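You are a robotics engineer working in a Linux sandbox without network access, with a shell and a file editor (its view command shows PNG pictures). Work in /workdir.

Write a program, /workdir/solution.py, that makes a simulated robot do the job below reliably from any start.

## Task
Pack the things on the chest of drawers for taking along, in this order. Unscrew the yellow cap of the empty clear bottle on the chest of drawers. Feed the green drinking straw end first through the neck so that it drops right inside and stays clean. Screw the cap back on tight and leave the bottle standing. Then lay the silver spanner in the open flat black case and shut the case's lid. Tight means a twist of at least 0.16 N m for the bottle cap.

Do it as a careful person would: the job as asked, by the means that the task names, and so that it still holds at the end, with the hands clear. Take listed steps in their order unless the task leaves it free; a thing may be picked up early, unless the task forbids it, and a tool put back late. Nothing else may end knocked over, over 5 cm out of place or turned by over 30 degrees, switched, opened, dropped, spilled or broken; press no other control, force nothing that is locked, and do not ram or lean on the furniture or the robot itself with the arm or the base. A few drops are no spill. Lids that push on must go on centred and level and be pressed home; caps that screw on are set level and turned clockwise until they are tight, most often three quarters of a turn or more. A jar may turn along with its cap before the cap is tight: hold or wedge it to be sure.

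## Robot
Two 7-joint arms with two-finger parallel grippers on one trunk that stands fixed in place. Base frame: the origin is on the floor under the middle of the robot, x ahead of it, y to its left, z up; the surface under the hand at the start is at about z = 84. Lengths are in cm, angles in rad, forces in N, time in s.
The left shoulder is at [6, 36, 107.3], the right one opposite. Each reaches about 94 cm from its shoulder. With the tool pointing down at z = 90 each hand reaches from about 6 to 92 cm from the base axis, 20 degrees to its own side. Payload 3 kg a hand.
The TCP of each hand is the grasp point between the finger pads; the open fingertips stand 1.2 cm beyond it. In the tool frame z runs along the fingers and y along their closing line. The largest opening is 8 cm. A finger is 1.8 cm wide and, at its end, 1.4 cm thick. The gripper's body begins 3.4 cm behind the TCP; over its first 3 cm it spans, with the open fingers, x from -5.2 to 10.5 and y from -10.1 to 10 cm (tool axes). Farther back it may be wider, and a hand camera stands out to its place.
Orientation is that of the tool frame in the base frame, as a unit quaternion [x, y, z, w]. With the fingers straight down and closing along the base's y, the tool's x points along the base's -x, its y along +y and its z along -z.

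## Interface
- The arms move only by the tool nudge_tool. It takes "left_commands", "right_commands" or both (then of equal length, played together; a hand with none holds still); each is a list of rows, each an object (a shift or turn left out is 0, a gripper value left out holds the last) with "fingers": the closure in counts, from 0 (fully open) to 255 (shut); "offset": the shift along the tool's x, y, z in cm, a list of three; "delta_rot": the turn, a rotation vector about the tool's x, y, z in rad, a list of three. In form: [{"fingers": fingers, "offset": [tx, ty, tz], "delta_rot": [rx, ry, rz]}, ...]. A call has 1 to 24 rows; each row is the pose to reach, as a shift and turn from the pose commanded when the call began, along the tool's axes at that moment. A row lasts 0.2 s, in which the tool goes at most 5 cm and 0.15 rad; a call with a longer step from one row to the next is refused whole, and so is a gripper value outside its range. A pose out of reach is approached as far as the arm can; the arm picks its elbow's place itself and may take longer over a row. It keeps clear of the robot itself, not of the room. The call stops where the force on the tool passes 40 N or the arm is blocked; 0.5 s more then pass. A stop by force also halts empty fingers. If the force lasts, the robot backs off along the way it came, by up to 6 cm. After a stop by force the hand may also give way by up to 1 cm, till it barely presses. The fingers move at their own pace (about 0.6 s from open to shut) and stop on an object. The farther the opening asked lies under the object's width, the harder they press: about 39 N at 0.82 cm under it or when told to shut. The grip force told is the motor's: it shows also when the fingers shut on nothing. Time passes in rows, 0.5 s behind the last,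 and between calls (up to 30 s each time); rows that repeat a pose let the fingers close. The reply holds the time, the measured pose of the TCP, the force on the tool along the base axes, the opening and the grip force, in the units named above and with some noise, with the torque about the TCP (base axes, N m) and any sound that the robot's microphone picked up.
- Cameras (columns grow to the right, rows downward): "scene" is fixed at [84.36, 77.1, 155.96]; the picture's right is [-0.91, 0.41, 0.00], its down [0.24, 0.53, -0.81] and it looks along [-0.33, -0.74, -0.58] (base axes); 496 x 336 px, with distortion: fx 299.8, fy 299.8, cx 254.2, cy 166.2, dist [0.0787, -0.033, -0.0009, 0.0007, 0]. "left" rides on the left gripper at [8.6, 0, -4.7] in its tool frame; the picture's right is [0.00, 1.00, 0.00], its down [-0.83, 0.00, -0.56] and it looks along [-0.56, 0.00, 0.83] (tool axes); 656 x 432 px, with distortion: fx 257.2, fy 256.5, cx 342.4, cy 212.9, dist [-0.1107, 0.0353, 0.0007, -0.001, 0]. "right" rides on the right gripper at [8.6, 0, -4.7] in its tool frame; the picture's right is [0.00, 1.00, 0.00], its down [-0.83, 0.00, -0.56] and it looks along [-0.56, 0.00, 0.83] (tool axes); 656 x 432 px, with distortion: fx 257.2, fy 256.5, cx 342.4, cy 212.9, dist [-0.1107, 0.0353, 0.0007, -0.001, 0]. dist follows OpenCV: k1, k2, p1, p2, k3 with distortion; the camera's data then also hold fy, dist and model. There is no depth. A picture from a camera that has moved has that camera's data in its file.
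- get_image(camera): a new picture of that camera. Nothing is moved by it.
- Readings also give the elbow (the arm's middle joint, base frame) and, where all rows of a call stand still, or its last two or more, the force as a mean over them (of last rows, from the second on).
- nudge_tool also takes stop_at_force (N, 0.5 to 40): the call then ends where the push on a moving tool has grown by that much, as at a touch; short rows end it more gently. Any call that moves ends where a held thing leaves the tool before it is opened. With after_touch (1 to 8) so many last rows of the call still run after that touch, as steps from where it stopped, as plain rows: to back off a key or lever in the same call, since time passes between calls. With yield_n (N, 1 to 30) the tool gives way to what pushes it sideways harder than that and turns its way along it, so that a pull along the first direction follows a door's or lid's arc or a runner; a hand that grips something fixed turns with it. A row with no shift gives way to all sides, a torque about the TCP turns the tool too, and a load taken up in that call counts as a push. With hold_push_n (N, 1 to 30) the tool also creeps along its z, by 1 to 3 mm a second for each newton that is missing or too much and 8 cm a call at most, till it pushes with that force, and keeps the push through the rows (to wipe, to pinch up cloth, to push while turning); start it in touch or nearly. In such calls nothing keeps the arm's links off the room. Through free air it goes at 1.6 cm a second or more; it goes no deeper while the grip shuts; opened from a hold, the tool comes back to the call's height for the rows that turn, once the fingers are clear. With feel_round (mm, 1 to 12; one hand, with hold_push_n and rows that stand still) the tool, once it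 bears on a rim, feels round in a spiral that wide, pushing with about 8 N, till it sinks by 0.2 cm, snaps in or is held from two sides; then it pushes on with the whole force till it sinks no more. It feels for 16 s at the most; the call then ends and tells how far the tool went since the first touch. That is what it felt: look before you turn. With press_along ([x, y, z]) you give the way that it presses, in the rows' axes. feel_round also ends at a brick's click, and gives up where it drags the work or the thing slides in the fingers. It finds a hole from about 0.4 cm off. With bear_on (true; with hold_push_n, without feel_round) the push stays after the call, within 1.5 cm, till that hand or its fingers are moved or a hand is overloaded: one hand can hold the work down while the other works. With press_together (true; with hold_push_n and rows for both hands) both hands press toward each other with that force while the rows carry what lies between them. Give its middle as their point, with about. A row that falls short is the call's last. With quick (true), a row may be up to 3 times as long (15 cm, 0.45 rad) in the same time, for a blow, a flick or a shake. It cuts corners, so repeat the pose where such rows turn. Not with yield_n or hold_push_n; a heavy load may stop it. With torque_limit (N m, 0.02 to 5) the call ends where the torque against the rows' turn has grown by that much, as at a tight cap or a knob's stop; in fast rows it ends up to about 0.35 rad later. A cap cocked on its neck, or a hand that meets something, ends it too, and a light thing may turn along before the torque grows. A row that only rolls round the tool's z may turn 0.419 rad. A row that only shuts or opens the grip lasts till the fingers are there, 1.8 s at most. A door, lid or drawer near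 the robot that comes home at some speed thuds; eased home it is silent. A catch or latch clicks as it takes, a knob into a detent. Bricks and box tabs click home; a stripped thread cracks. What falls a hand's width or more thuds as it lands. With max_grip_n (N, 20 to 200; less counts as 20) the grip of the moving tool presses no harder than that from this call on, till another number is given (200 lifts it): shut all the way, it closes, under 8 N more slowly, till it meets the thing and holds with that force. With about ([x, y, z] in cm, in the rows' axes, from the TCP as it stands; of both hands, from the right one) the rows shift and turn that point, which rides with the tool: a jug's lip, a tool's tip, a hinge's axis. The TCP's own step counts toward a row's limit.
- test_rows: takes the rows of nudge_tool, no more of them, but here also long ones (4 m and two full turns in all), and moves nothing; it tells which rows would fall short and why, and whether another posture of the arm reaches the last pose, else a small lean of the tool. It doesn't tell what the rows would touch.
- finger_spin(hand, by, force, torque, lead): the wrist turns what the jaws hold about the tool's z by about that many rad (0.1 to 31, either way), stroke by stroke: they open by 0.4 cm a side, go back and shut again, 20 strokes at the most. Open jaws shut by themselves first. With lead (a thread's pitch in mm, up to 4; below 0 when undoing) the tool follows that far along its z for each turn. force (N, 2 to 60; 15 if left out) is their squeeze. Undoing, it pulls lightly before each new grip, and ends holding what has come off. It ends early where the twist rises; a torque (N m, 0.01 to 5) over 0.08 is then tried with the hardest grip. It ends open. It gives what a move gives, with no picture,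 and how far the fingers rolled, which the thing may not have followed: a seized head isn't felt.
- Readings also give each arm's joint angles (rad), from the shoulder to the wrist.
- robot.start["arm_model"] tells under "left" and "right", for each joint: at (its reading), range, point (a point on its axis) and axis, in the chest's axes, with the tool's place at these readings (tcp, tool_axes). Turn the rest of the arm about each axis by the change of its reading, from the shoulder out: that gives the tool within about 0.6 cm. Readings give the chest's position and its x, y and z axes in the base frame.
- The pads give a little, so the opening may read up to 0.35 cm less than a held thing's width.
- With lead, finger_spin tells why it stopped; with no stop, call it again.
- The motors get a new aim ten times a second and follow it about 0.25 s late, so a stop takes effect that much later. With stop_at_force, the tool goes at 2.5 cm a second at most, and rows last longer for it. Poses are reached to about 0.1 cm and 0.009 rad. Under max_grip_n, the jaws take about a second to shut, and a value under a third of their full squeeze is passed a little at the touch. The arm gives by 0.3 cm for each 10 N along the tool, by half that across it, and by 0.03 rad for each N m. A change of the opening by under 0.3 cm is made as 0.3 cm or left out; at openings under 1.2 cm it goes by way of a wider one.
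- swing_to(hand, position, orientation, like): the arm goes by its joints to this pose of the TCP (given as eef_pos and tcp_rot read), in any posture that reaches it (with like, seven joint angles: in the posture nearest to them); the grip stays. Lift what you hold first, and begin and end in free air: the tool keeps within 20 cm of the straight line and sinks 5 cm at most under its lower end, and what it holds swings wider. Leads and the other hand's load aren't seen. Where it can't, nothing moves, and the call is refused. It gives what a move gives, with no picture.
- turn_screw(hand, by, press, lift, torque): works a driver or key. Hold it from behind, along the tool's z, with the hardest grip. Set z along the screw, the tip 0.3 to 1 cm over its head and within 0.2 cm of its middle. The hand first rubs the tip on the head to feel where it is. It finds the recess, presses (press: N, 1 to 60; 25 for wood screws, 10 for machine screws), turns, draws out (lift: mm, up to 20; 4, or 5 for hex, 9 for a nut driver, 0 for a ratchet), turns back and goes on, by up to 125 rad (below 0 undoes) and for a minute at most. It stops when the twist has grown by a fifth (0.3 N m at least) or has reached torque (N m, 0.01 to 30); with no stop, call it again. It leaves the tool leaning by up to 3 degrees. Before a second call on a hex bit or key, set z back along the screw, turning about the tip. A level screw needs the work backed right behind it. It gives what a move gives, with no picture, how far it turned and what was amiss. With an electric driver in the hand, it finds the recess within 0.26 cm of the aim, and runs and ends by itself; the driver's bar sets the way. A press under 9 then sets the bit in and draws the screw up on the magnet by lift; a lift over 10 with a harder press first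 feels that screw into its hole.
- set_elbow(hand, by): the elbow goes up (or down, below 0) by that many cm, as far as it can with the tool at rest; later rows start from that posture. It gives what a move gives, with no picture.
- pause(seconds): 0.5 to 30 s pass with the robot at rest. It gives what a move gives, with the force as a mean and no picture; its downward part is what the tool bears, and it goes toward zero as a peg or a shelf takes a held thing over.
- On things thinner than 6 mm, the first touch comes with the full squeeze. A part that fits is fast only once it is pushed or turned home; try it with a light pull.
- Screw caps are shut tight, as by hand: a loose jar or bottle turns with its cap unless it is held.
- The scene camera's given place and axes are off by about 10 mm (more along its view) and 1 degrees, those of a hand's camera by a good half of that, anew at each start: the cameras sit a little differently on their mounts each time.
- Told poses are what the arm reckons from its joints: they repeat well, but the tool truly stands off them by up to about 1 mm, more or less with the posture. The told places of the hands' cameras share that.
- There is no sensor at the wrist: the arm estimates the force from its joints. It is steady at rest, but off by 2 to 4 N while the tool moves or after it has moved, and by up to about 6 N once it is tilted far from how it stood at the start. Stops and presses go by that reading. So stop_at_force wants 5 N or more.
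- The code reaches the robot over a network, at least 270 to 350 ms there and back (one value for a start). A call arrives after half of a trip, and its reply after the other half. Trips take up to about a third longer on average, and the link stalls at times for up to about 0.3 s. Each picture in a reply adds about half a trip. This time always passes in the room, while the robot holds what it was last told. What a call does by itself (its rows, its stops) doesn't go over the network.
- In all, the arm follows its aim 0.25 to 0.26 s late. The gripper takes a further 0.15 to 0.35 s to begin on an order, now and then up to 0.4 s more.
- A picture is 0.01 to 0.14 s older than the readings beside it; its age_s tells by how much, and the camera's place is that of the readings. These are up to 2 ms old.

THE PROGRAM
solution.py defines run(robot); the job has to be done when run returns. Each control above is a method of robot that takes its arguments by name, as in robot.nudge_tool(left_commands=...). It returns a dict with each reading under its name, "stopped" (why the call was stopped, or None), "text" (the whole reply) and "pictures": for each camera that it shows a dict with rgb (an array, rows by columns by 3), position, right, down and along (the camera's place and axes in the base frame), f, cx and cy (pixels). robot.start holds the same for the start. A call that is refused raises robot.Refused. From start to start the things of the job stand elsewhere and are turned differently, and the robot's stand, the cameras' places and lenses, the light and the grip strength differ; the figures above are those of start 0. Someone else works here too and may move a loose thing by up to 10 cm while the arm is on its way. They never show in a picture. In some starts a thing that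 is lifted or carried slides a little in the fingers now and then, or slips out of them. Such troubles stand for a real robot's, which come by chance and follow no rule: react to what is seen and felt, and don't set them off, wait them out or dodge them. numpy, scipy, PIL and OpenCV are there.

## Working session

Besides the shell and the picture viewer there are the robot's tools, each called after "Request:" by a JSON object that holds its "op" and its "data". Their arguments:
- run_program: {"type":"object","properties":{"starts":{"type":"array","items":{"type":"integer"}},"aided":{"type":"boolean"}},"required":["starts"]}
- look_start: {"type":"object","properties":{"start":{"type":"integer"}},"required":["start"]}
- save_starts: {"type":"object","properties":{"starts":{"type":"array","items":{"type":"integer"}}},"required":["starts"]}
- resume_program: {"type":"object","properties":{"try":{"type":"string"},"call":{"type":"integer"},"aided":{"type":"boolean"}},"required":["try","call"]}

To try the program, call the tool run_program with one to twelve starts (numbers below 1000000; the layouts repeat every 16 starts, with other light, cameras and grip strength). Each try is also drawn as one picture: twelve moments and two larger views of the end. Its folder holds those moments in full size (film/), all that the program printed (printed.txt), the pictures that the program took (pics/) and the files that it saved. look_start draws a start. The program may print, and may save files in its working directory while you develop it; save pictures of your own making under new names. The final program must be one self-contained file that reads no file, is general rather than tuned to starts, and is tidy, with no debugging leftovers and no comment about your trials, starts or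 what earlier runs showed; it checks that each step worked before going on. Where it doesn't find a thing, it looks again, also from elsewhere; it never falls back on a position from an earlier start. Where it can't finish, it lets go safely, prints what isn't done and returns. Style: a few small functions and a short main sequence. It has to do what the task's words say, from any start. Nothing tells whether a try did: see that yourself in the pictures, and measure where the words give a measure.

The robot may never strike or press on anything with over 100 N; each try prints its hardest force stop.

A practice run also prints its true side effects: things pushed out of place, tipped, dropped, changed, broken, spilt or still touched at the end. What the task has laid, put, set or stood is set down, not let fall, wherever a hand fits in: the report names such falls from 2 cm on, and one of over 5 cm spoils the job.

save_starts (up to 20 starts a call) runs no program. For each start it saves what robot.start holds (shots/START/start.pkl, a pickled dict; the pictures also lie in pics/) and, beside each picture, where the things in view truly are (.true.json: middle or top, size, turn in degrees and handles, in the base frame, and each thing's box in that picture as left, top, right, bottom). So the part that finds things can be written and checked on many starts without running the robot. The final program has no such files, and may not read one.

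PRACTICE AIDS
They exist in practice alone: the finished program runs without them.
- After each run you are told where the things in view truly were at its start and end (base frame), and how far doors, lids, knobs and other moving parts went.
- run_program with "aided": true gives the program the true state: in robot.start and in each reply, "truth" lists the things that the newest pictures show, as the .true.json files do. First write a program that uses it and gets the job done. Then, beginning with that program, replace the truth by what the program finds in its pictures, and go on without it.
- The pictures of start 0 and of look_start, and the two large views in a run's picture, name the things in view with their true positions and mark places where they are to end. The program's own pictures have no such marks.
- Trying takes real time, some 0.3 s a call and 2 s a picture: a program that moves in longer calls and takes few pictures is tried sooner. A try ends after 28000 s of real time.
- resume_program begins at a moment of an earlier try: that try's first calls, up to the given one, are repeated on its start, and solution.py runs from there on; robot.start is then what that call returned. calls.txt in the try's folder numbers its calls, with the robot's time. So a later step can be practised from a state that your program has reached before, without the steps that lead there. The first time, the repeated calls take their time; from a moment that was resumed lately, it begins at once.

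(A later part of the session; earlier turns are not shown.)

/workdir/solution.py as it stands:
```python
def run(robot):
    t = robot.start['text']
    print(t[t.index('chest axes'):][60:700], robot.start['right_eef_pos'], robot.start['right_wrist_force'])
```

```bash
cd /workdir && for r in runs/037*; do grep -h -A2 "touch<lay_spanner" $r/trace.txt | cut -c1-150; done
```

```text
172 t377.7 move<lift<touch<lay_spanner<attempt R {'stop_at_force': 5} [63.22, -23.75, 86.03] F[-2.1, -0.2, 1.5] w0.94 g42.8 {'stopped': "stopped in ro
173 t378.8 move<lift<lay_spanner<attempt R  [63.21, -23.74, 86.46] F[-1.3, 0.0, -0.3] w0.94 g42.8 
174 t380.3 grip<let_go<lay_spanner<attempt R {'max_grip_n': 200} [63.21, -23.73, 86.46] F[-1.3, 0.0, 0.2] w1.76 g0.0 
174 t375.3 move<lift<touch<lay_spanner<attempt R {'stop_at_force': 5} [68.46, -1.79, 85.98] F[-0.1, -0.5, 1.4] w0.96 g33.2 {'stopped': "stopped in row
175 t376.3 move<lift<lay_spanner<attempt R  [68.39, -1.84, 86.42] F[-1.6, -0.1, 0.8] w0.96 g33.1 
176 t378.1 grip<let_go<lay_spanner<attempt R {'max_grip_n': 200} [68.38, -1.83, 86.41] F[-1.6, -0.1, 1.1] w1.77 g0.1 
122 t289.5 move<lift<touch<lay_spanner<attempt R {'stop_at_force': 5} [54.05, -10.21, 86.09] F[0.4, -0.4, -1.4] w0.94 g33.8 {'stopped': "stopped in ro
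123 t290.6 move<lift<lay_spanner<attempt R  [54.01, -10.23, 86.5] F[0.0, -1.5, -1.9] w0.94 g34.3 
124 t292.4 grip<let_go<lay_spanner<attempt R {'max_grip_n': 200} [54.02, -10.22, 86.5] F[0.8, -1.6, -1.0] w1.73 g0.0 
140 t302.7 move<lift<touch<lay_spanner<attempt R {'stop_at_force': 5} [63.85, -23.58, 86.03] F[3.4, 2.1, -0.8] w0.95 g28.2 {'stopped': "stopped in row
141 t303.7 move<lift<lay_spanner<attempt R  [63.81, -23.62, 86.44] F[0.8, 1.4, -0.6] w0.95 g27.9 
142 t305.1 grip<let_go<lay_spanner<attempt R {'max_grip_n': 200} [63.82, -23.62, 86.44] F[1.5, 2.4, -0.2] w1.75 g0.1 
130 t294.4 move<lift<touch<lay_spanner<attempt R {'stop_at_force': 5} [64.39, -17.17, 86.07] F[-0.2, 1.1, -1.1] w0.97 g31.1 {'stopped': "stopped in ro
131 t295.4 move<lift<lay_spanner<attempt R  [64.41, -17.14, 86.5] F[0.2, 0.8, -2.7] w0.97 g31.7 
132 t296.8 grip<let_go<lay_spanner<attempt R {'max_grip_n': 200} [64.44, -17.12, 86.46] F[0.4, 1.3, 0.2] w1.76 g0.0 
165 t378.4 move<lift<touch<lay_spanner<attempt R {'stop_at_force': 5} [57.74, -20.12, 86.14] F[-0.7, -2.3, 1.4] w1.15 g34.2 {'stopped': "stopped in ro
166 t379.4 move<lift<lay_spanner<attempt R  [57.71, -20.1, 86.56] F[-1.2, -0.2, -2.9] w1.15 g34.8 
167 t380.9 grip<let_go<lay_spanner<attempt R {'max_grip_n': 200} [57.71, -20.09, 86.59] F[-1.2, -0.2, -2.3] w1.75 g0.0 
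151 t328.7 move<lift<touch<lay_spanner<attempt R {'stop_at_force': 5} [67.37, -19.13, 86.07] F[0.5, 0.8, 0.9] w0.97 g27.0 {'stopped': "stopped in row 
152 t329.7 move<lift<lay_spanner<attempt R  [67.35, -19.18, 86.54] F[0.2, 0.9, -1.0] w0.97 g27.4 
153 t331.4 grip<let_go<lay_spanner<attempt R {'max_grip_n': 200} [67.35, -19.17, 86.54] F[-0.1, 1.2, -0.7] w1.78 g0.0 
177 t377.5 move<lift<touch<lay_spanner<attempt R {'stop_at_force': 5} [73.43, -14.06, 86.12] F[1.4, 1.8, 1.6] w0.97 g24.9 {'stopped': "stopped in row 
178 t378.5 move<lift<lay_spanner<attempt R  [73.39, -14.08, 86.51] F[-2.1, 0.9, -0.7] w0.97 g25.1 
179 t379.9 grip<let_go<lay_spanner<attempt R {'max_grip_n': 200} [73.4, -14.09, 86.52] F[-2.0, 1.0, -0.3] w1.78 g0.1 
```

Request:
{"op": "resume_program", "data": {"try": "038_start76", "call": 135, "aided": true}}

```text
start 76: the program ran to its end; ended at 299 s after 0 calls; force stops 1, the hardest at 40 N; side effects: spanner is still touched; picture: runs/043_start76/film.png
truly, at the start (base frame, cm): empty bottle middle [73.4, -1.7, 95.2], turned -28.0 degrees; drinking straw middle [81.1, 17.5, 84.3], turned 135.0 degrees; spare bottle top [73.4, -1.7, 84.4], turned -28.0 degrees; spanner middle [55.4, -6.2, 84.3], turned 14.0 degrees; tool case top [65.8, -14.8, 84.4], turned -135.0 degrees; tool case lid middle [73.1, -22.2, 92.8], turned to 115.0 degrees (shut 0.0, open 115.0); bottle cap middle [73.4, -1.7, 106.0], turned -28.0 degrees
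truly, at the end (base frame, cm): empty bottle middle [73.7, -1.7, 95.2], turned -27.0 degrees; drinking straw middle [74.0, -2.2, 95.1], turned 164.0 degrees; spare bottle top [73.7, -1.7, 84.4], turned -27.0 degrees; spanner middle [55.3, -6.0, 84.3], turned 15.0 degrees; tool case top [65.8, -14.8, 84.4], turned -135.0 degrees; tool case lid middle [73.1, -22.2, 92.8], turned to 115.0 degrees (shut 0.0, open 115.0); tool case middle [65.8, -14.8, 85.7], turned -135.0 degrees; bottle cap middle [73.7, -1.7, 106.0], turned 149.0 degrees; top chest drawer middle [77.4, 7.4, 71.4], slid to 0.0 (shut 0.0, open 34.3); second chest drawer middle [77.4, 7.5, 54.0], slid to 0.0 (shut 0.0, open 34.3)
truly, parts that move: tool case lid turns from 0 (shut) to 115 (open) degrees: 115 at the start, 115 to 115 on the way, 115 at the end; desk fan vanes turns from 0 (shut) to 180 (open) degrees: 0 at the start, 0 to 0 on the way, 0 at the end; top chest drawer slides from 0 (shut) to 343 (open) mm: 0 at the start, 0 to 0 on the way, 0 at the end; desk fan speed dial turns from 0 (shut) to 120 (open) degrees: 0 at the start, 0 to 0 on the way, 0 at the end; second chest drawer slides from 0 (shut) to 343 (open) mm: 0 at the start, 0 to 0 on the way, 0 at the end
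0]]
stops so far: 1, the hardest at 40 N [55.47, -6.02, 85.32] [-0.5, -0.2, 1.2]
```

Request:
{"op": "resume_program", "data": {"try": "038_start76", "call": 107, "aided": true}}

```text
start 76: the program ran to its end; ended at 256 s after 0 calls; force stops 1, the hardest at 40 N; side effects: spare bottle was pushed out of place; spare bottle is still touched; picture: runs/044_start76/film.png
truly, at the start (base frame, cm): empty bottle middle [73.4, -1.7, 95.2], turned -28.0 degrees; drinking straw middle [81.1, 17.5, 84.3], turned 135.0 degrees; spare bottle top [73.4, -1.7, 84.4], turned -28.0 degrees; spanner middle [55.4, -6.2, 84.3], turned 14.0 degrees; tool case top [65.8, -14.8, 84.4], turned -135.0 degrees; tool case lid middle [73.1, -22.2, 92.8], turned to 115.0 degrees (shut 0.0, open 115.0); bottle cap middle [73.4, -1.7, 106.0], turned -28.0 degrees
truly, at the end (base frame, cm): empty bottle middle [60.9, 3.2, 95.3], turned -28.0 degrees; drinking straw middle [60.7, 3.0, 95.2], turned 164.0 degrees; spare bottle top [61.0, 3.2, 84.5], turned -28.0 degrees; spanner middle [55.4, -6.2, 84.3], turned 14.0 degrees; tool case top [65.8, -14.8, 84.4], turned -135.0 degrees; tool case lid middle [73.1, -22.2, 92.8], turned to 115.0 degrees (shut 0.0, open 115.0); bottle cap middle [60.8, 3.1, 106.1], turned 148.0 degrees; tool case middle [65.8, -14.8, 85.7], turned -135.0 degrees; top chest drawer middle [77.4, 7.4, 71.4], slid to 0.0 (shut 0.0, open 34.3); desk fan speed dial middle [96.5, 20.7, 88.7], turned to 0.0 degrees (shut 0.0, open 120.0); desk fan vanes middle [98.8, 19.1, 110.5], turned to 0.0 degrees (shut 0.0, open 180.0); desk fan plug middle [102.3, -9.0, 104.0], turned -135.0 degrees; desk fan middle [102.2, 16.7, 103.9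], turned -125.0 degrees
truly, parts that move: tool case lid turns from 0 (shut) to 115 (open) degrees: 115 at the start, 115 to 115 on the way, 115 at the end; desk fan vanes turns from 0 (shut) to 180 (open) degrees: 0 at the start, 0 to 0 on the way, 0 at the end; top chest drawer slides from 0 (shut) to 343 (open) mm: 0 at the start, 0 to 0 on the way, 0 at the end; desk fan speed dial turns from 0 (shut) to 120 (open) degrees: 0 at the start, 0 to 0 on the way, 0 at the end; second chest drawer slides from 0 (shut) to 343 (open) mm: 0 at the start, 0 to 0 on the way, 0 at the end
0]]
stops so far: 1, the hardest at 40 N
fingers rolled: 6.213
strokes: 4
stopped: the twist at the wrist rose to the torque asked for [60.75, 3.2, 106.71] [-0.5, -0.3, -1.2]
```

Request:
{"op": "resume_program", "data": {"try": "038_start76", "call": 76, "aided": true}}

```text
start 76: the program ran to its end; ended at 173 s after 0 calls; force stops 0; side effects: spare bottle was pushed out of place; green straw is still touched; spare bottle/cap is still touched; picture: runs/045_start76/film.png
truly, at the start (base frame, cm): empty bottle middle [73.4, -1.7, 95.2], turned -28.0 degrees; drinking straw middle [81.1, 17.5, 84.3], turned 135.0 degrees; spare bottle top [73.4, -1.7, 84.4], turned -28.0 degrees; spanner middle [55.4, -6.2, 84.3], turned 14.0 degrees; tool case top [65.8, -14.8, 84.4], turned -135.0 degrees; tool case lid middle [73.1, -22.2, 92.8], turned to 115.0 degrees (shut 0.0, open 115.0); bottle cap middle [73.4, -1.7, 106.0], turned -28.0 degrees
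truly, at the end (base frame, cm): empty bottle middle [60.8, 3.2, 95.2], turned -28.0 degrees; drinking straw middle [80.9, 17.6, 84.3], turned 135.0 degrees; spare bottle top [60.8, 3.2, 84.4], turned -28.0 degrees; spanner middle [55.4, -6.2, 84.3], turned 14.0 degrees; tool case top [65.8, -14.8, 84.4], turned -135.0 degrees; tool case lid middle [73.1, -22.2, 92.8], turned to 115.0 degrees (shut 0.0, open 115.0); bottle cap middle [47.7, -5.4, 123.3], turned 163.0 degrees; top chest drawer middle [77.4, 7.4, 71.4], slid to 0.0 (shut 0.0, open 34.3); desk fan speed dial middle [96.5, 20.7, 88.7], turned to 0.0 degrees (shut 0.0, open 120.0); tool case middle [65.8, -14.8, 85.7], turned -135.0 degrees; desk fan middle [102.2, 16.7, 103.9], turned -125.0 degrees; second chest drawer middle [77.4, 7.5, 54.0], slid to 0.0 (shut 0.0, open 34.3); desk fan cord middle [104.9, -2.7, 87.8]; desk fan vanes middle [98.8, 19.1, 110.5], turned to 0.0 degrees (shut 0.0, open 180.0); desk fan plug middle [102.3, -9.0, 104.0], turned -135.0 degrees
truly, parts that move: tool case lid turns from 0 (shut) to 115 (open) degrees: 115 at the start, 115 to 115 on the way, 115 at the end; desk fan vanes turns from 0 (shut) to 180 (open) degrees: 0 at the start, 0 to 0 on the way, 0 at the end; top chest drawer slides from 0 (shut) to 343 (open) mm: 0 at the start, 0 to 0 on the way, 0 at the end; desk fan speed dial turns from 0 (shut) to 120 (open) degrees: 0 at the start, 0 to 0 on the way, 0 at the end; second chest drawer slides from 0 (shut) to 343 (open) mm: 0 at the start, 0 to 0 on the way, 0 at the end
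0]] [47.53, -5.51, 123.75] [0.9, 0.6, 0.6]
```

Request:
{"op": "resume_program", "data": {"try": "038_start76", "call": 106, "aided": true}}

```text
start 76: the program ran to its end; ended at 219 s after 0 calls; force stops 1, the hardest at 40 N; side effects: spare bottle was pushed out of place; spare bottle is still touched; spare bottle/cap is still touched; picture: runs/046_start76/film.png
truly, at the start (base frame, cm): empty bottle middle [73.4, -1.7, 95.2], turned -28.0 degrees; drinking straw middle [81.1, 17.5, 84.3], turned 135.0 degrees; spare bottle top [73.4, -1.7, 84.4], turned -28.0 degrees; spanner middle [55.4, -6.2, 84.3], turned 14.0 degrees; tool case top [65.8, -14.8, 84.4], turned -135.0 degrees; tool case lid middle [73.1, -22.2, 92.8], turned to 115.0 degrees (shut 0.0, open 115.0); bottle cap middle [73.4, -1.7, 106.0], turned -28.0 degrees
truly, at the end (base frame, cm): empty bottle middle [60.8, 3.1, 95.4], turned -28.0 degrees; drinking straw middle [61.4, 3.1, 95.3], turned 164.0 degrees; spanner middle [55.4, -6.2, 84.3], turned 14.0 degrees; tool case top [65.8, -14.8, 84.4], turned -135.0 degrees; tool case lid middle [73.1, -22.2, 92.8], turned to 115.0 degrees (shut 0.0, open 115.0); bottle cap middle [60.7, 3.1, 106.6], turned 149.0 degrees; tool case middle [65.8, -14.8, 85.7], turned -135.0 degrees; top chest drawer middle [77.4, 7.4, 71.4], slid to 0.0 (shut 0.0, open 34.3); desk fan speed dial middle [96.5, 20.7, 88.7], turned to 0.0 degrees (shut 0.0, open 120.0); desk fan vanes middle [98.8, 19.1, 110.5], turned to 0.0 degrees (shut 0.0, open 180.0); desk fan plug middle [102.3, -9.0, 104.0], turned -135.0 degrees; desk fan middle [102.2, 16.7, 103.9], turned -125.0 degrees
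truly, parts that move: tool case lid turns from 0 (shut) to 115 (open) degrees: 115 at the start, 115 to 115 on the way, 115 at the end; top chest drawer slides from 0 (shut) to 343 (open) mm: 0 at the start, 0 to 0 on the way, 0 at the end; desk fan speed dial turns from 0 (shut) to 120 (open) degrees: 0 at the start, 0 to 0 on the way, 0 at the end; desk fan vanes turns from 0 (shut) to 180 (open) degrees: 0 at the start, 0 to 0 on the way, 0 at the end
0.0, 1.0]]
stops so far: 1, the hardest at 40 N
stopped in row 7 (left hand): the force on the tool passed its limit at 40 N (the readings are from after the stop); the commanded pose is now the measured one [60.82, 3.19, 107.07] [2.0, 0.1, -1.0]
```

```bash
cd /workdir && cp dev/clean_038.py solution.py && ls runs/038_start77/film runs/038_start77/pics | head -30 && cat > dev/ends.py <<'E'
import sys, glob
from PIL import Image, ImageDraw
runs = sorted(glob.glob('/workdir/runs/' + sys.argv[1] + '*'))
W, H = 420, 276
sheet = Image.new('RGB', (4 * W, H * ((len(runs) + 3) // 4)))
for i, r in enumerate(runs):
    im = Image.open(r + '/film.png').convert('RGB').crop((655, 600, 1265, 1000)).resize((W, H))
    im = im.point(lambda v: int(255 * (v / 255) ** .7))
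    ImageDraw.Draw(im).text((4, 4), r.split('_')[-1], fill=(255, 255, 0))
    sheet.paste(im, (i % 4 * W, i // 4 * H))
sheet.save('/workdir/dev/s.png')
E
python dev/ends.py 038
```

```text
runs/038_start77/film:
00_0s.png
01_15s.png
02_36s.png
03_53s.png
04_88s.png
05_111s.png
06_164s.png
07_194s.png
08_227s.png
09_300s.png
10_354s.png
11_402s.png

runs/038_start77/pics:
000_left.json
000_left.png
000_right.json
000_right.png
000_scene.json
000_scene.png
001_left.json
001_left.png
002_right.json
002_right.png
003_scene.json
003_scene.png
007_right.json
007_right.png
009_right.json
```

View /workdir/dev/s.png

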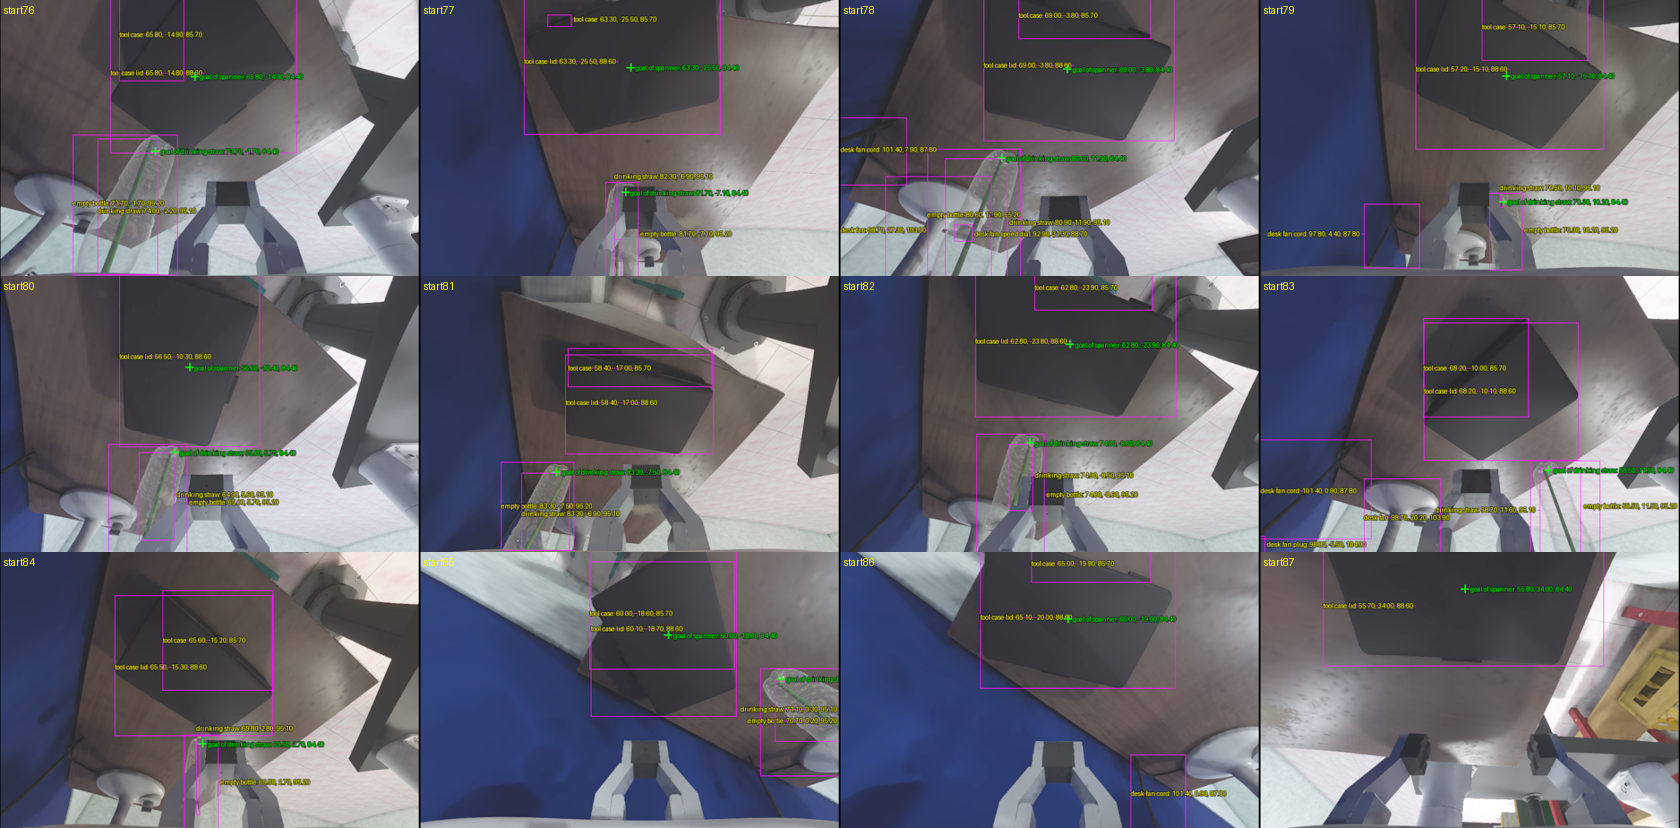

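```bash
cd /workdir && grep -H "spanner" runs/0[23]*/printed.txt | cut -c1-150 | awk -F: '{k=$1; if(c[k]++<2) print}' | head -50
```

```text
runs/021_start37/printed.txt:Not done: feed_straw, screw_cap_on, put_bottle_back, lay_spanner, lower_lid, latch_lid, put_case_back
runs/021_start42/printed.txt:lay_spanner: stopped (right hand): the held thing left the tool; the commanded pose is now the measured one
runs/021_start42/printed.txt:lay_spanner: no hand can get at the spanner
runs/021_start48/printed.txt:lay_spanner: stopped (right hand): the held thing left the tool; the commanded pose is now the measured one
runs/021_start48/printed.txt:lay_spanner: no hand can get at the spanner
runs/030_start37/printed.txt:<run_path>.Trouble: the spanner is not to be seen
runs/033_start42/printed.txt:Not done: feed_straw, screw_cap_on, put_bottle_back, lay_spanner, lower_lid, latch_lid, put_case_back
runs/033_start45/printed.txt:Not done: feed_straw, screw_cap_on, put_bottle_back, lay_spanner, lower_lid, latch_lid, put_case_back
runs/035_start54/printed.txt:lay_spanner: stopped in row 6 (right hand): the held thing left the tool; the commanded pose is now the measured one
runs/035_start57/printed.txt:INJECT drop spanner [ 64.66 -14.7  100.1 ]
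runs/035_start57/printed.txt:lay_spanner: the spanner has not met the floor of the case
runs/035_start58/printed.txt:INJECT drop spanner [74.07 -1.87 98.1 ]
runs/035_start58/printed.txt:lay_spanner: the spanner has not met the floor of the case
runs/035_start59/printed.txt:INJECT spanner [-7.5 -1.4]
runs/035_start59/printed.txt:lay_spanner: no hand can get at the spanner
runs/035_start60/printed.txt:Not done: screw_cap_on, put_bottle_back, lay_spanner, lower_lid, latch_lid, put_case_back
runs/036_start61/printed.txt:Not done: survey, unscrew_cap, feed_straw, screw_cap_on, put_bottle_back, lay_spanner, lower_lid, latch_lid, put_case_bac
runs/036_start62/printed.txt:Not done: survey, unscrew_cap, feed_straw, screw_cap_on, put_bottle_back, lay_spanner, lower_lid, latch_lid, put_case_bac
runs/036_start63/printed.txt:Not done: survey, unscrew_cap, feed_straw, screw_cap_on, put_bottle_back, lay_spanner, lower_lid, latch_lid, put_case_bac
runs/036_start64/printed.txt:Not done: survey, unscrew_cap, feed_straw, screw_cap_on, put_bottle_back, lay_spanner, lower_lid, latch_lid, put_case_bac
runs/036_start66/printed.txt:Not done: survey, unscrew_cap, feed_straw, screw_cap_on, put_bottle_back, lay_spanner, lower_lid, latch_lid, put_case_bac
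runs/036_start67/printed.txt:Not done: survey, unscrew_cap, feed_straw, screw_cap_on, put_bottle_back, lay_spanner, lower_lid, latch_lid, put_case_bac
runs/036_start68/printed.txt:Not done: survey, unscrew_cap, feed_straw, screw_cap_on, put_bottle_back, lay_spanner, lower_lid, latch_lid, put_case_bac
runs/036_start69/printed.txt:Not done: survey, unscrew_cap, feed_straw, screw_cap_on, put_bottle_back, lay_spanner, lower_lid, latch_lid, put_case_bac
runs/036_start70/printed.txt:Not done: survey, unscrew_cap, feed_straw, screw_cap_on, put_bottle_back, lay_spanner, lower_lid, latch_lid, put_case_bac
runs/036_start72/printed.txt:Not done: survey, unscrew_cap, feed_straw, screw_cap_on, put_bottle_back, lay_spanner, lower_lid, latch_lid, put_case_bac
runs/036_start74/printed.txt:Not done: survey, unscrew_cap, feed_straw, screw_cap_on, put_bottle_back, lay_spanner, lower_lid, latch_lid, put_case_bac
runs/036_start75/printed.txt:Not done: survey, unscrew_cap, feed_straw, screw_cap_on, put_bottle_back, lay_spanner, lower_lid, latch_lid, put_case_bac
runs/037_start61/printed.txt:lay_spanner: stopped in row 6 (right hand): the held thing left the tool; the commanded pose is now the measured one
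runs/037_start62/printed.txt:lay_spanner: stopped in row 6 (right hand): the held thing left the tool; the commanded pose is now the measured one
runs/037_start67/printed.txt:Not done: feed_straw, screw_cap_on, put_bottle_back, lay_spanner, lower_lid, latch_lid, put_case_back, put_bottle_back
runs/037_start69/printed.txt:INJECT drop spanner [ 55.23   1.04 103.61]
runs/037_start69/printed.txt:lay_spanner: the spanner has slipped out of the hand
runs/037_start72/printed.txt:INJECT drop spanner [ 68.86 -10.33 102.63]
runs/037_start72/printed.txt:lay_spanner: the spanner has slipped out of the hand
runs/037_start75/printed.txt:lay_spanner: stopped (right hand): the held thing left the tool; the commanded pose is now the measured one
```

```bash
cd /workdir && for r in 021_start42 021_start48 037_start75 037_start61; do echo $r; grep -B3 -m1 "held thing left" runs/$r/trace.txt | cut -c1-150; done; cat dev/t_mc.py; cat dev/ed.py; cat dev/inject.py dev/f1.py | head -90
```

```text
021_start42
201 t435.9 grip<pick_spanner<lay_spanner<attempt R {'max_grip_n': 200} [74.98, -2.8, 85.34] F[1.7, -1.1, -0.8] w0.97 g31.5 
202 t437.9 move<lift<take_rod<pick_spanner<lay_spanner<attempt R  [74.91, -2.81, 93.34] F[1.2, -1.8, -1.5] w0.97 g30.9 
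203 t441.6 swing<travel<approach<lay_spanner<attempt R  [69.74, -10.37, 124.79] F[1.2, -1.5, -1.4] w0.94 g30.7  dq0.08
204 t443.2 swing<travel<approach<lay_spanner<attempt R  [74.15, -25.56, 134.52] F[-0.4, -0.8, -0.8] w0.0 g24.2 {'stopped': 'stopped (right hand): the 
021_start48
118 t299.0 move<pick_spanner<lay_spanner<attempt R  [58.41, 18.37, 85.33] F[-0.5, -0.4, 2.7] w3.29 g0.2 
119 t300.4 grip<pick_spanner<lay_spanner<attempt R {'max_grip_n': 200} [58.42, 18.35, 85.34] F[-0.6, -0.8, 1.6] w0.97 g28.0 
120 t302.5 move<lift<take_rod<pick_spanner<lay_spanner<attempt R  [58.47, 18.27, 93.35] F[-0.5, 0.0, -0.5] w0.97 g27.6 
121 t305.8 swing<travel<approach<lay_spanner<attempt R  [62.15, 20.49, 113.62] F[-0.3, -1.2, 0.2] w0.0 g22.0 {'stopped': 'stopped (right hand): the he
037_start75
138 t311.1 grip<pick_spanner<lay_spanner<attempt R {'max_grip_n': 200} [45.96, -6.26, 85.36] F[-0.7, -1.1, -0.6] w0.97 g25.0 
139 t313.3 move<take_rod<pick_spanner<lay_spanner<attempt R  [45.9, -6.26, 93.4] F[0.6, 0.3, -0.6] w0.97 g25.3 
140 t316.1 swing<travel<approach<lay_spanner<attempt R  [49.11, -1.86, 102.26] F[0.6, -1.2, 1.0] w0.97 g24.8  dq0.07
141 t318.5 swing<travel<approach<lay_spanner<attempt R  [73.47, -6.0, 101.44] F[-0.5, 1.0, -0.4] w0.0 g19.1 {'stopped': 'stopped (right hand): the hel
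037_start61
141 t322.5 picture<picture<look_again<approach<pick_spanner<lay_spanner R {'camera': 'right'} [65.14, -3.63, 89.28] F[-1.2, -0.2, 0.0] w3.24 g0.0  pic
142 t325.5 move<pick_spanner<lay_spanner<attempt R  [65.07, -3.75, 85.36] F[-0.5, -0.2, 2.8] w3.24 g0.1 
143 t327.2 grip<pick_spanner<lay_spanner<attempt R {'max_grip_n': 200} [65.1, -3.75, 85.37] F[-0.8, -0.7, 3.3] w0.94 g43.2 
144 t329.0 move<take_rod<pick_spanner<lay_spanner<attempt R  [65.11, -3.74, 92.56] F[-1.9, 0.5, 0.6] w0.0 g28.9 {'stopped': 'stopped in row 6 (right h
from t_carry import *
import logs
name=sys.argv[1]; rng=np.random.default_rng(int(sys.argv[3])); g=Arm.grip; ev=[]
def grip(self,c,force=200):
    g(self,(160 if force==25 else 225) if c==255 else c); return self.width
Arm.grip=grip; Arm.has_load=lambda s:True; Arm.touch=lambda s,d,f=5:True
for fn in ('carry_bottle','slide_case'):
    def w(cell,a,old=getattr(logs,fn),fn=fn):
        r=old(cell,a); ev.append(fn[0]+(f'{a:.0f}' if fn[0]=='s' else str(r)[0])); return r
    setattr(logs,fn,w)
for n in range(16):
    out=[]
    for rep in range(int(sys.argv[2])):
        f,cell=mk(n); ev.clear(); del cell.places['straw']; p=real=np.zeros(3)
        if name!='none':
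          real=cell.places[name]
          for _ in range(3000):
            p=real+rng.uniform(4,10)*flat(rng.uniform(0,6.3)); p[2]+=rng.normal()*.3
            if name=='case': pts=np.insert(placed(outline(CASE,6),p),2,TOP+1,axis=1); r=.5
            else: pts=np.insert(placed(grid(np.linspace(-.5,.5,7)*RODS[name][0],[0]),p),2,TOP+1,axis=1); r=3
            col=np.vstack([pts+h*UP for h in (0,5,10,14)])
            if cell.overhang(pts,1).max()==0 and gap(col,max(r,2),cell.things(name,'chest'))>0:
                if name!='case': break
                h,ax=lid_frame(p,LID_OPEN)
                if gap(h+grid((-9.5,-5,0,5,9.5),(4,8,12.5),[-1.5])@ax.T,.3,cell.things(name))>0: break
          else: out.append('none'); continue
          cell.places[name]=p
        t0=time.time()
        try:
            arm=pick_spanner(cell)
            middle, axis = arm.load[:, :3].mean(0), unit(arm.load[-1, :3] - arm.load[0, :3]); ev.append(f'L{axis[2]:.1f}'*bool(abs(axis[2])>.1))
            _,*arm.retreat=approach(cell, arm, lay_ways(-np.arctan(axis[2] / axis[0]), middle[0]))
            arm.let_go(); del cell.places['spanner']; ev.append('/'); make_room(cell,lid_reachable); o=lid_ways(cell.lid); arm=free_arm(cell,o); approach(cell,arm,o); arm.withdraw()
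            cell.lid=LID_DOWN; arm=free_arm(cell,press_ways()); ev.append('/'); approach(cell,arm,press_ways()); arm.withdraw(); ev.append('/')
            put_case_back(cell); put_bottle_back(cell)
            out.append(f'ok{time.time()-t0:.0f}'+''.join(ev).replace('///',''))
        except Trouble as e:
            out.append(f'{"".join(ev)} {e} {(p-real).round(1)}')
    print(n,' | '.join(out),flush=True)
import os; os.chdir('/workdir/src')
A,B,C,D,E,F='a_geo.py b_arm.py c_see.py d_cell.py e_ways.py f_job.py'.split()
def sub(p,a,b,new):
    s=open(p).read(); i=s.index(a); j=s.index(b,i) if b else len(s); open(p,'w').write(s[:i]+new+s[j:])
def rep(p,a,b):
    s=open(p).read(); assert a in s,a; open(p,'w').write(s.replace(a,b))

# ---- fault injection
_run = run
def run(robot):
    layout = true_cell(robot).layout
    fault = FAULTS.get(layout); done = []; rng = np.random.default_rng(layout + SEED)
    G = globals()
    def shift(cell, name):
        real = cell.places[name]
        for _ in range(2000):
            p = real + rng.uniform(4, 10) * flat(rng.uniform(0, 6.3))
            r = {'bottle': 4.5, 'case': 10, 'straw': 4, 'spanner': 6}[name]
            if cell.overhang(p, r) == 0 and gap(at(p, TOP + 2)[None], r, cell.things(name, 'chest')) > 0: break
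        cell.places[name] = p; cell.work_spot = None if cell.work_spot is None else cell.places['bottle']
        print('INJECT', name, (real - p)[:2].round(1))
    def wrap(fn, when, act, after=False):
        old = G[fn]
        def new(cell, *a, **k):
            hit = not done and when(cell, *a)
            if hit: done.append(1)
            if hit and not after: act(cell, *a)
            r = old(cell, *a, **k)
            if hit and after: act(cell, *a)
            return r
        new.__name__ = fn; G[fn] = new
    def drop(name, n):
        old = Arm.swing; count = []
        def swing(self, postures):
            r = old(self, postures)
            if r and self.holds == name:
                count.append(1)
                if len(count) == n:
                    print('INJECT drop', name, self.pos); self.grip(100); self.grip(255 if name != 'straw' else closure_for(.6))
            return r
        Arm.swing = swing
    yes = lambda *a: True
    if fault == 'b1': wrap('approach', lambda c, a, o: o.thing == 'bottle', lambda c, *a: shift(c, 'bottle'))
    if fault == 'b2': wrap('pick_straw', yes, lambda c, *a: shift(c, 'bottle'), True)
    if fault == 'b3': wrap('screw_cap_on', yes, lambda c, *a: shift(c, 'bottle'))
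    if fault == 's': wrap('pick_straw', yes, lambda c, *a: shift(c, 'straw'))
    if fault == 'sp': wrap('pick_spanner', yes, lambda c, *a: shift(c, 'spanner'))
    if fault == 'c1': wrap('pick_spanner', yes, lambda c, *a: shift(c, 'case'), True)
    if fault == 'c2': wrap('lower_lid', yes, lambda c, *a: shift(c, 'case'))
    if fault and fault[0] == 'd': drop(fault[2:], int(fault[1]))
    _run(robot)
SEED=0; FAULTS={2:'b2',3:'d1straw',5:'d1spanner',8:'d2spanner'}
```

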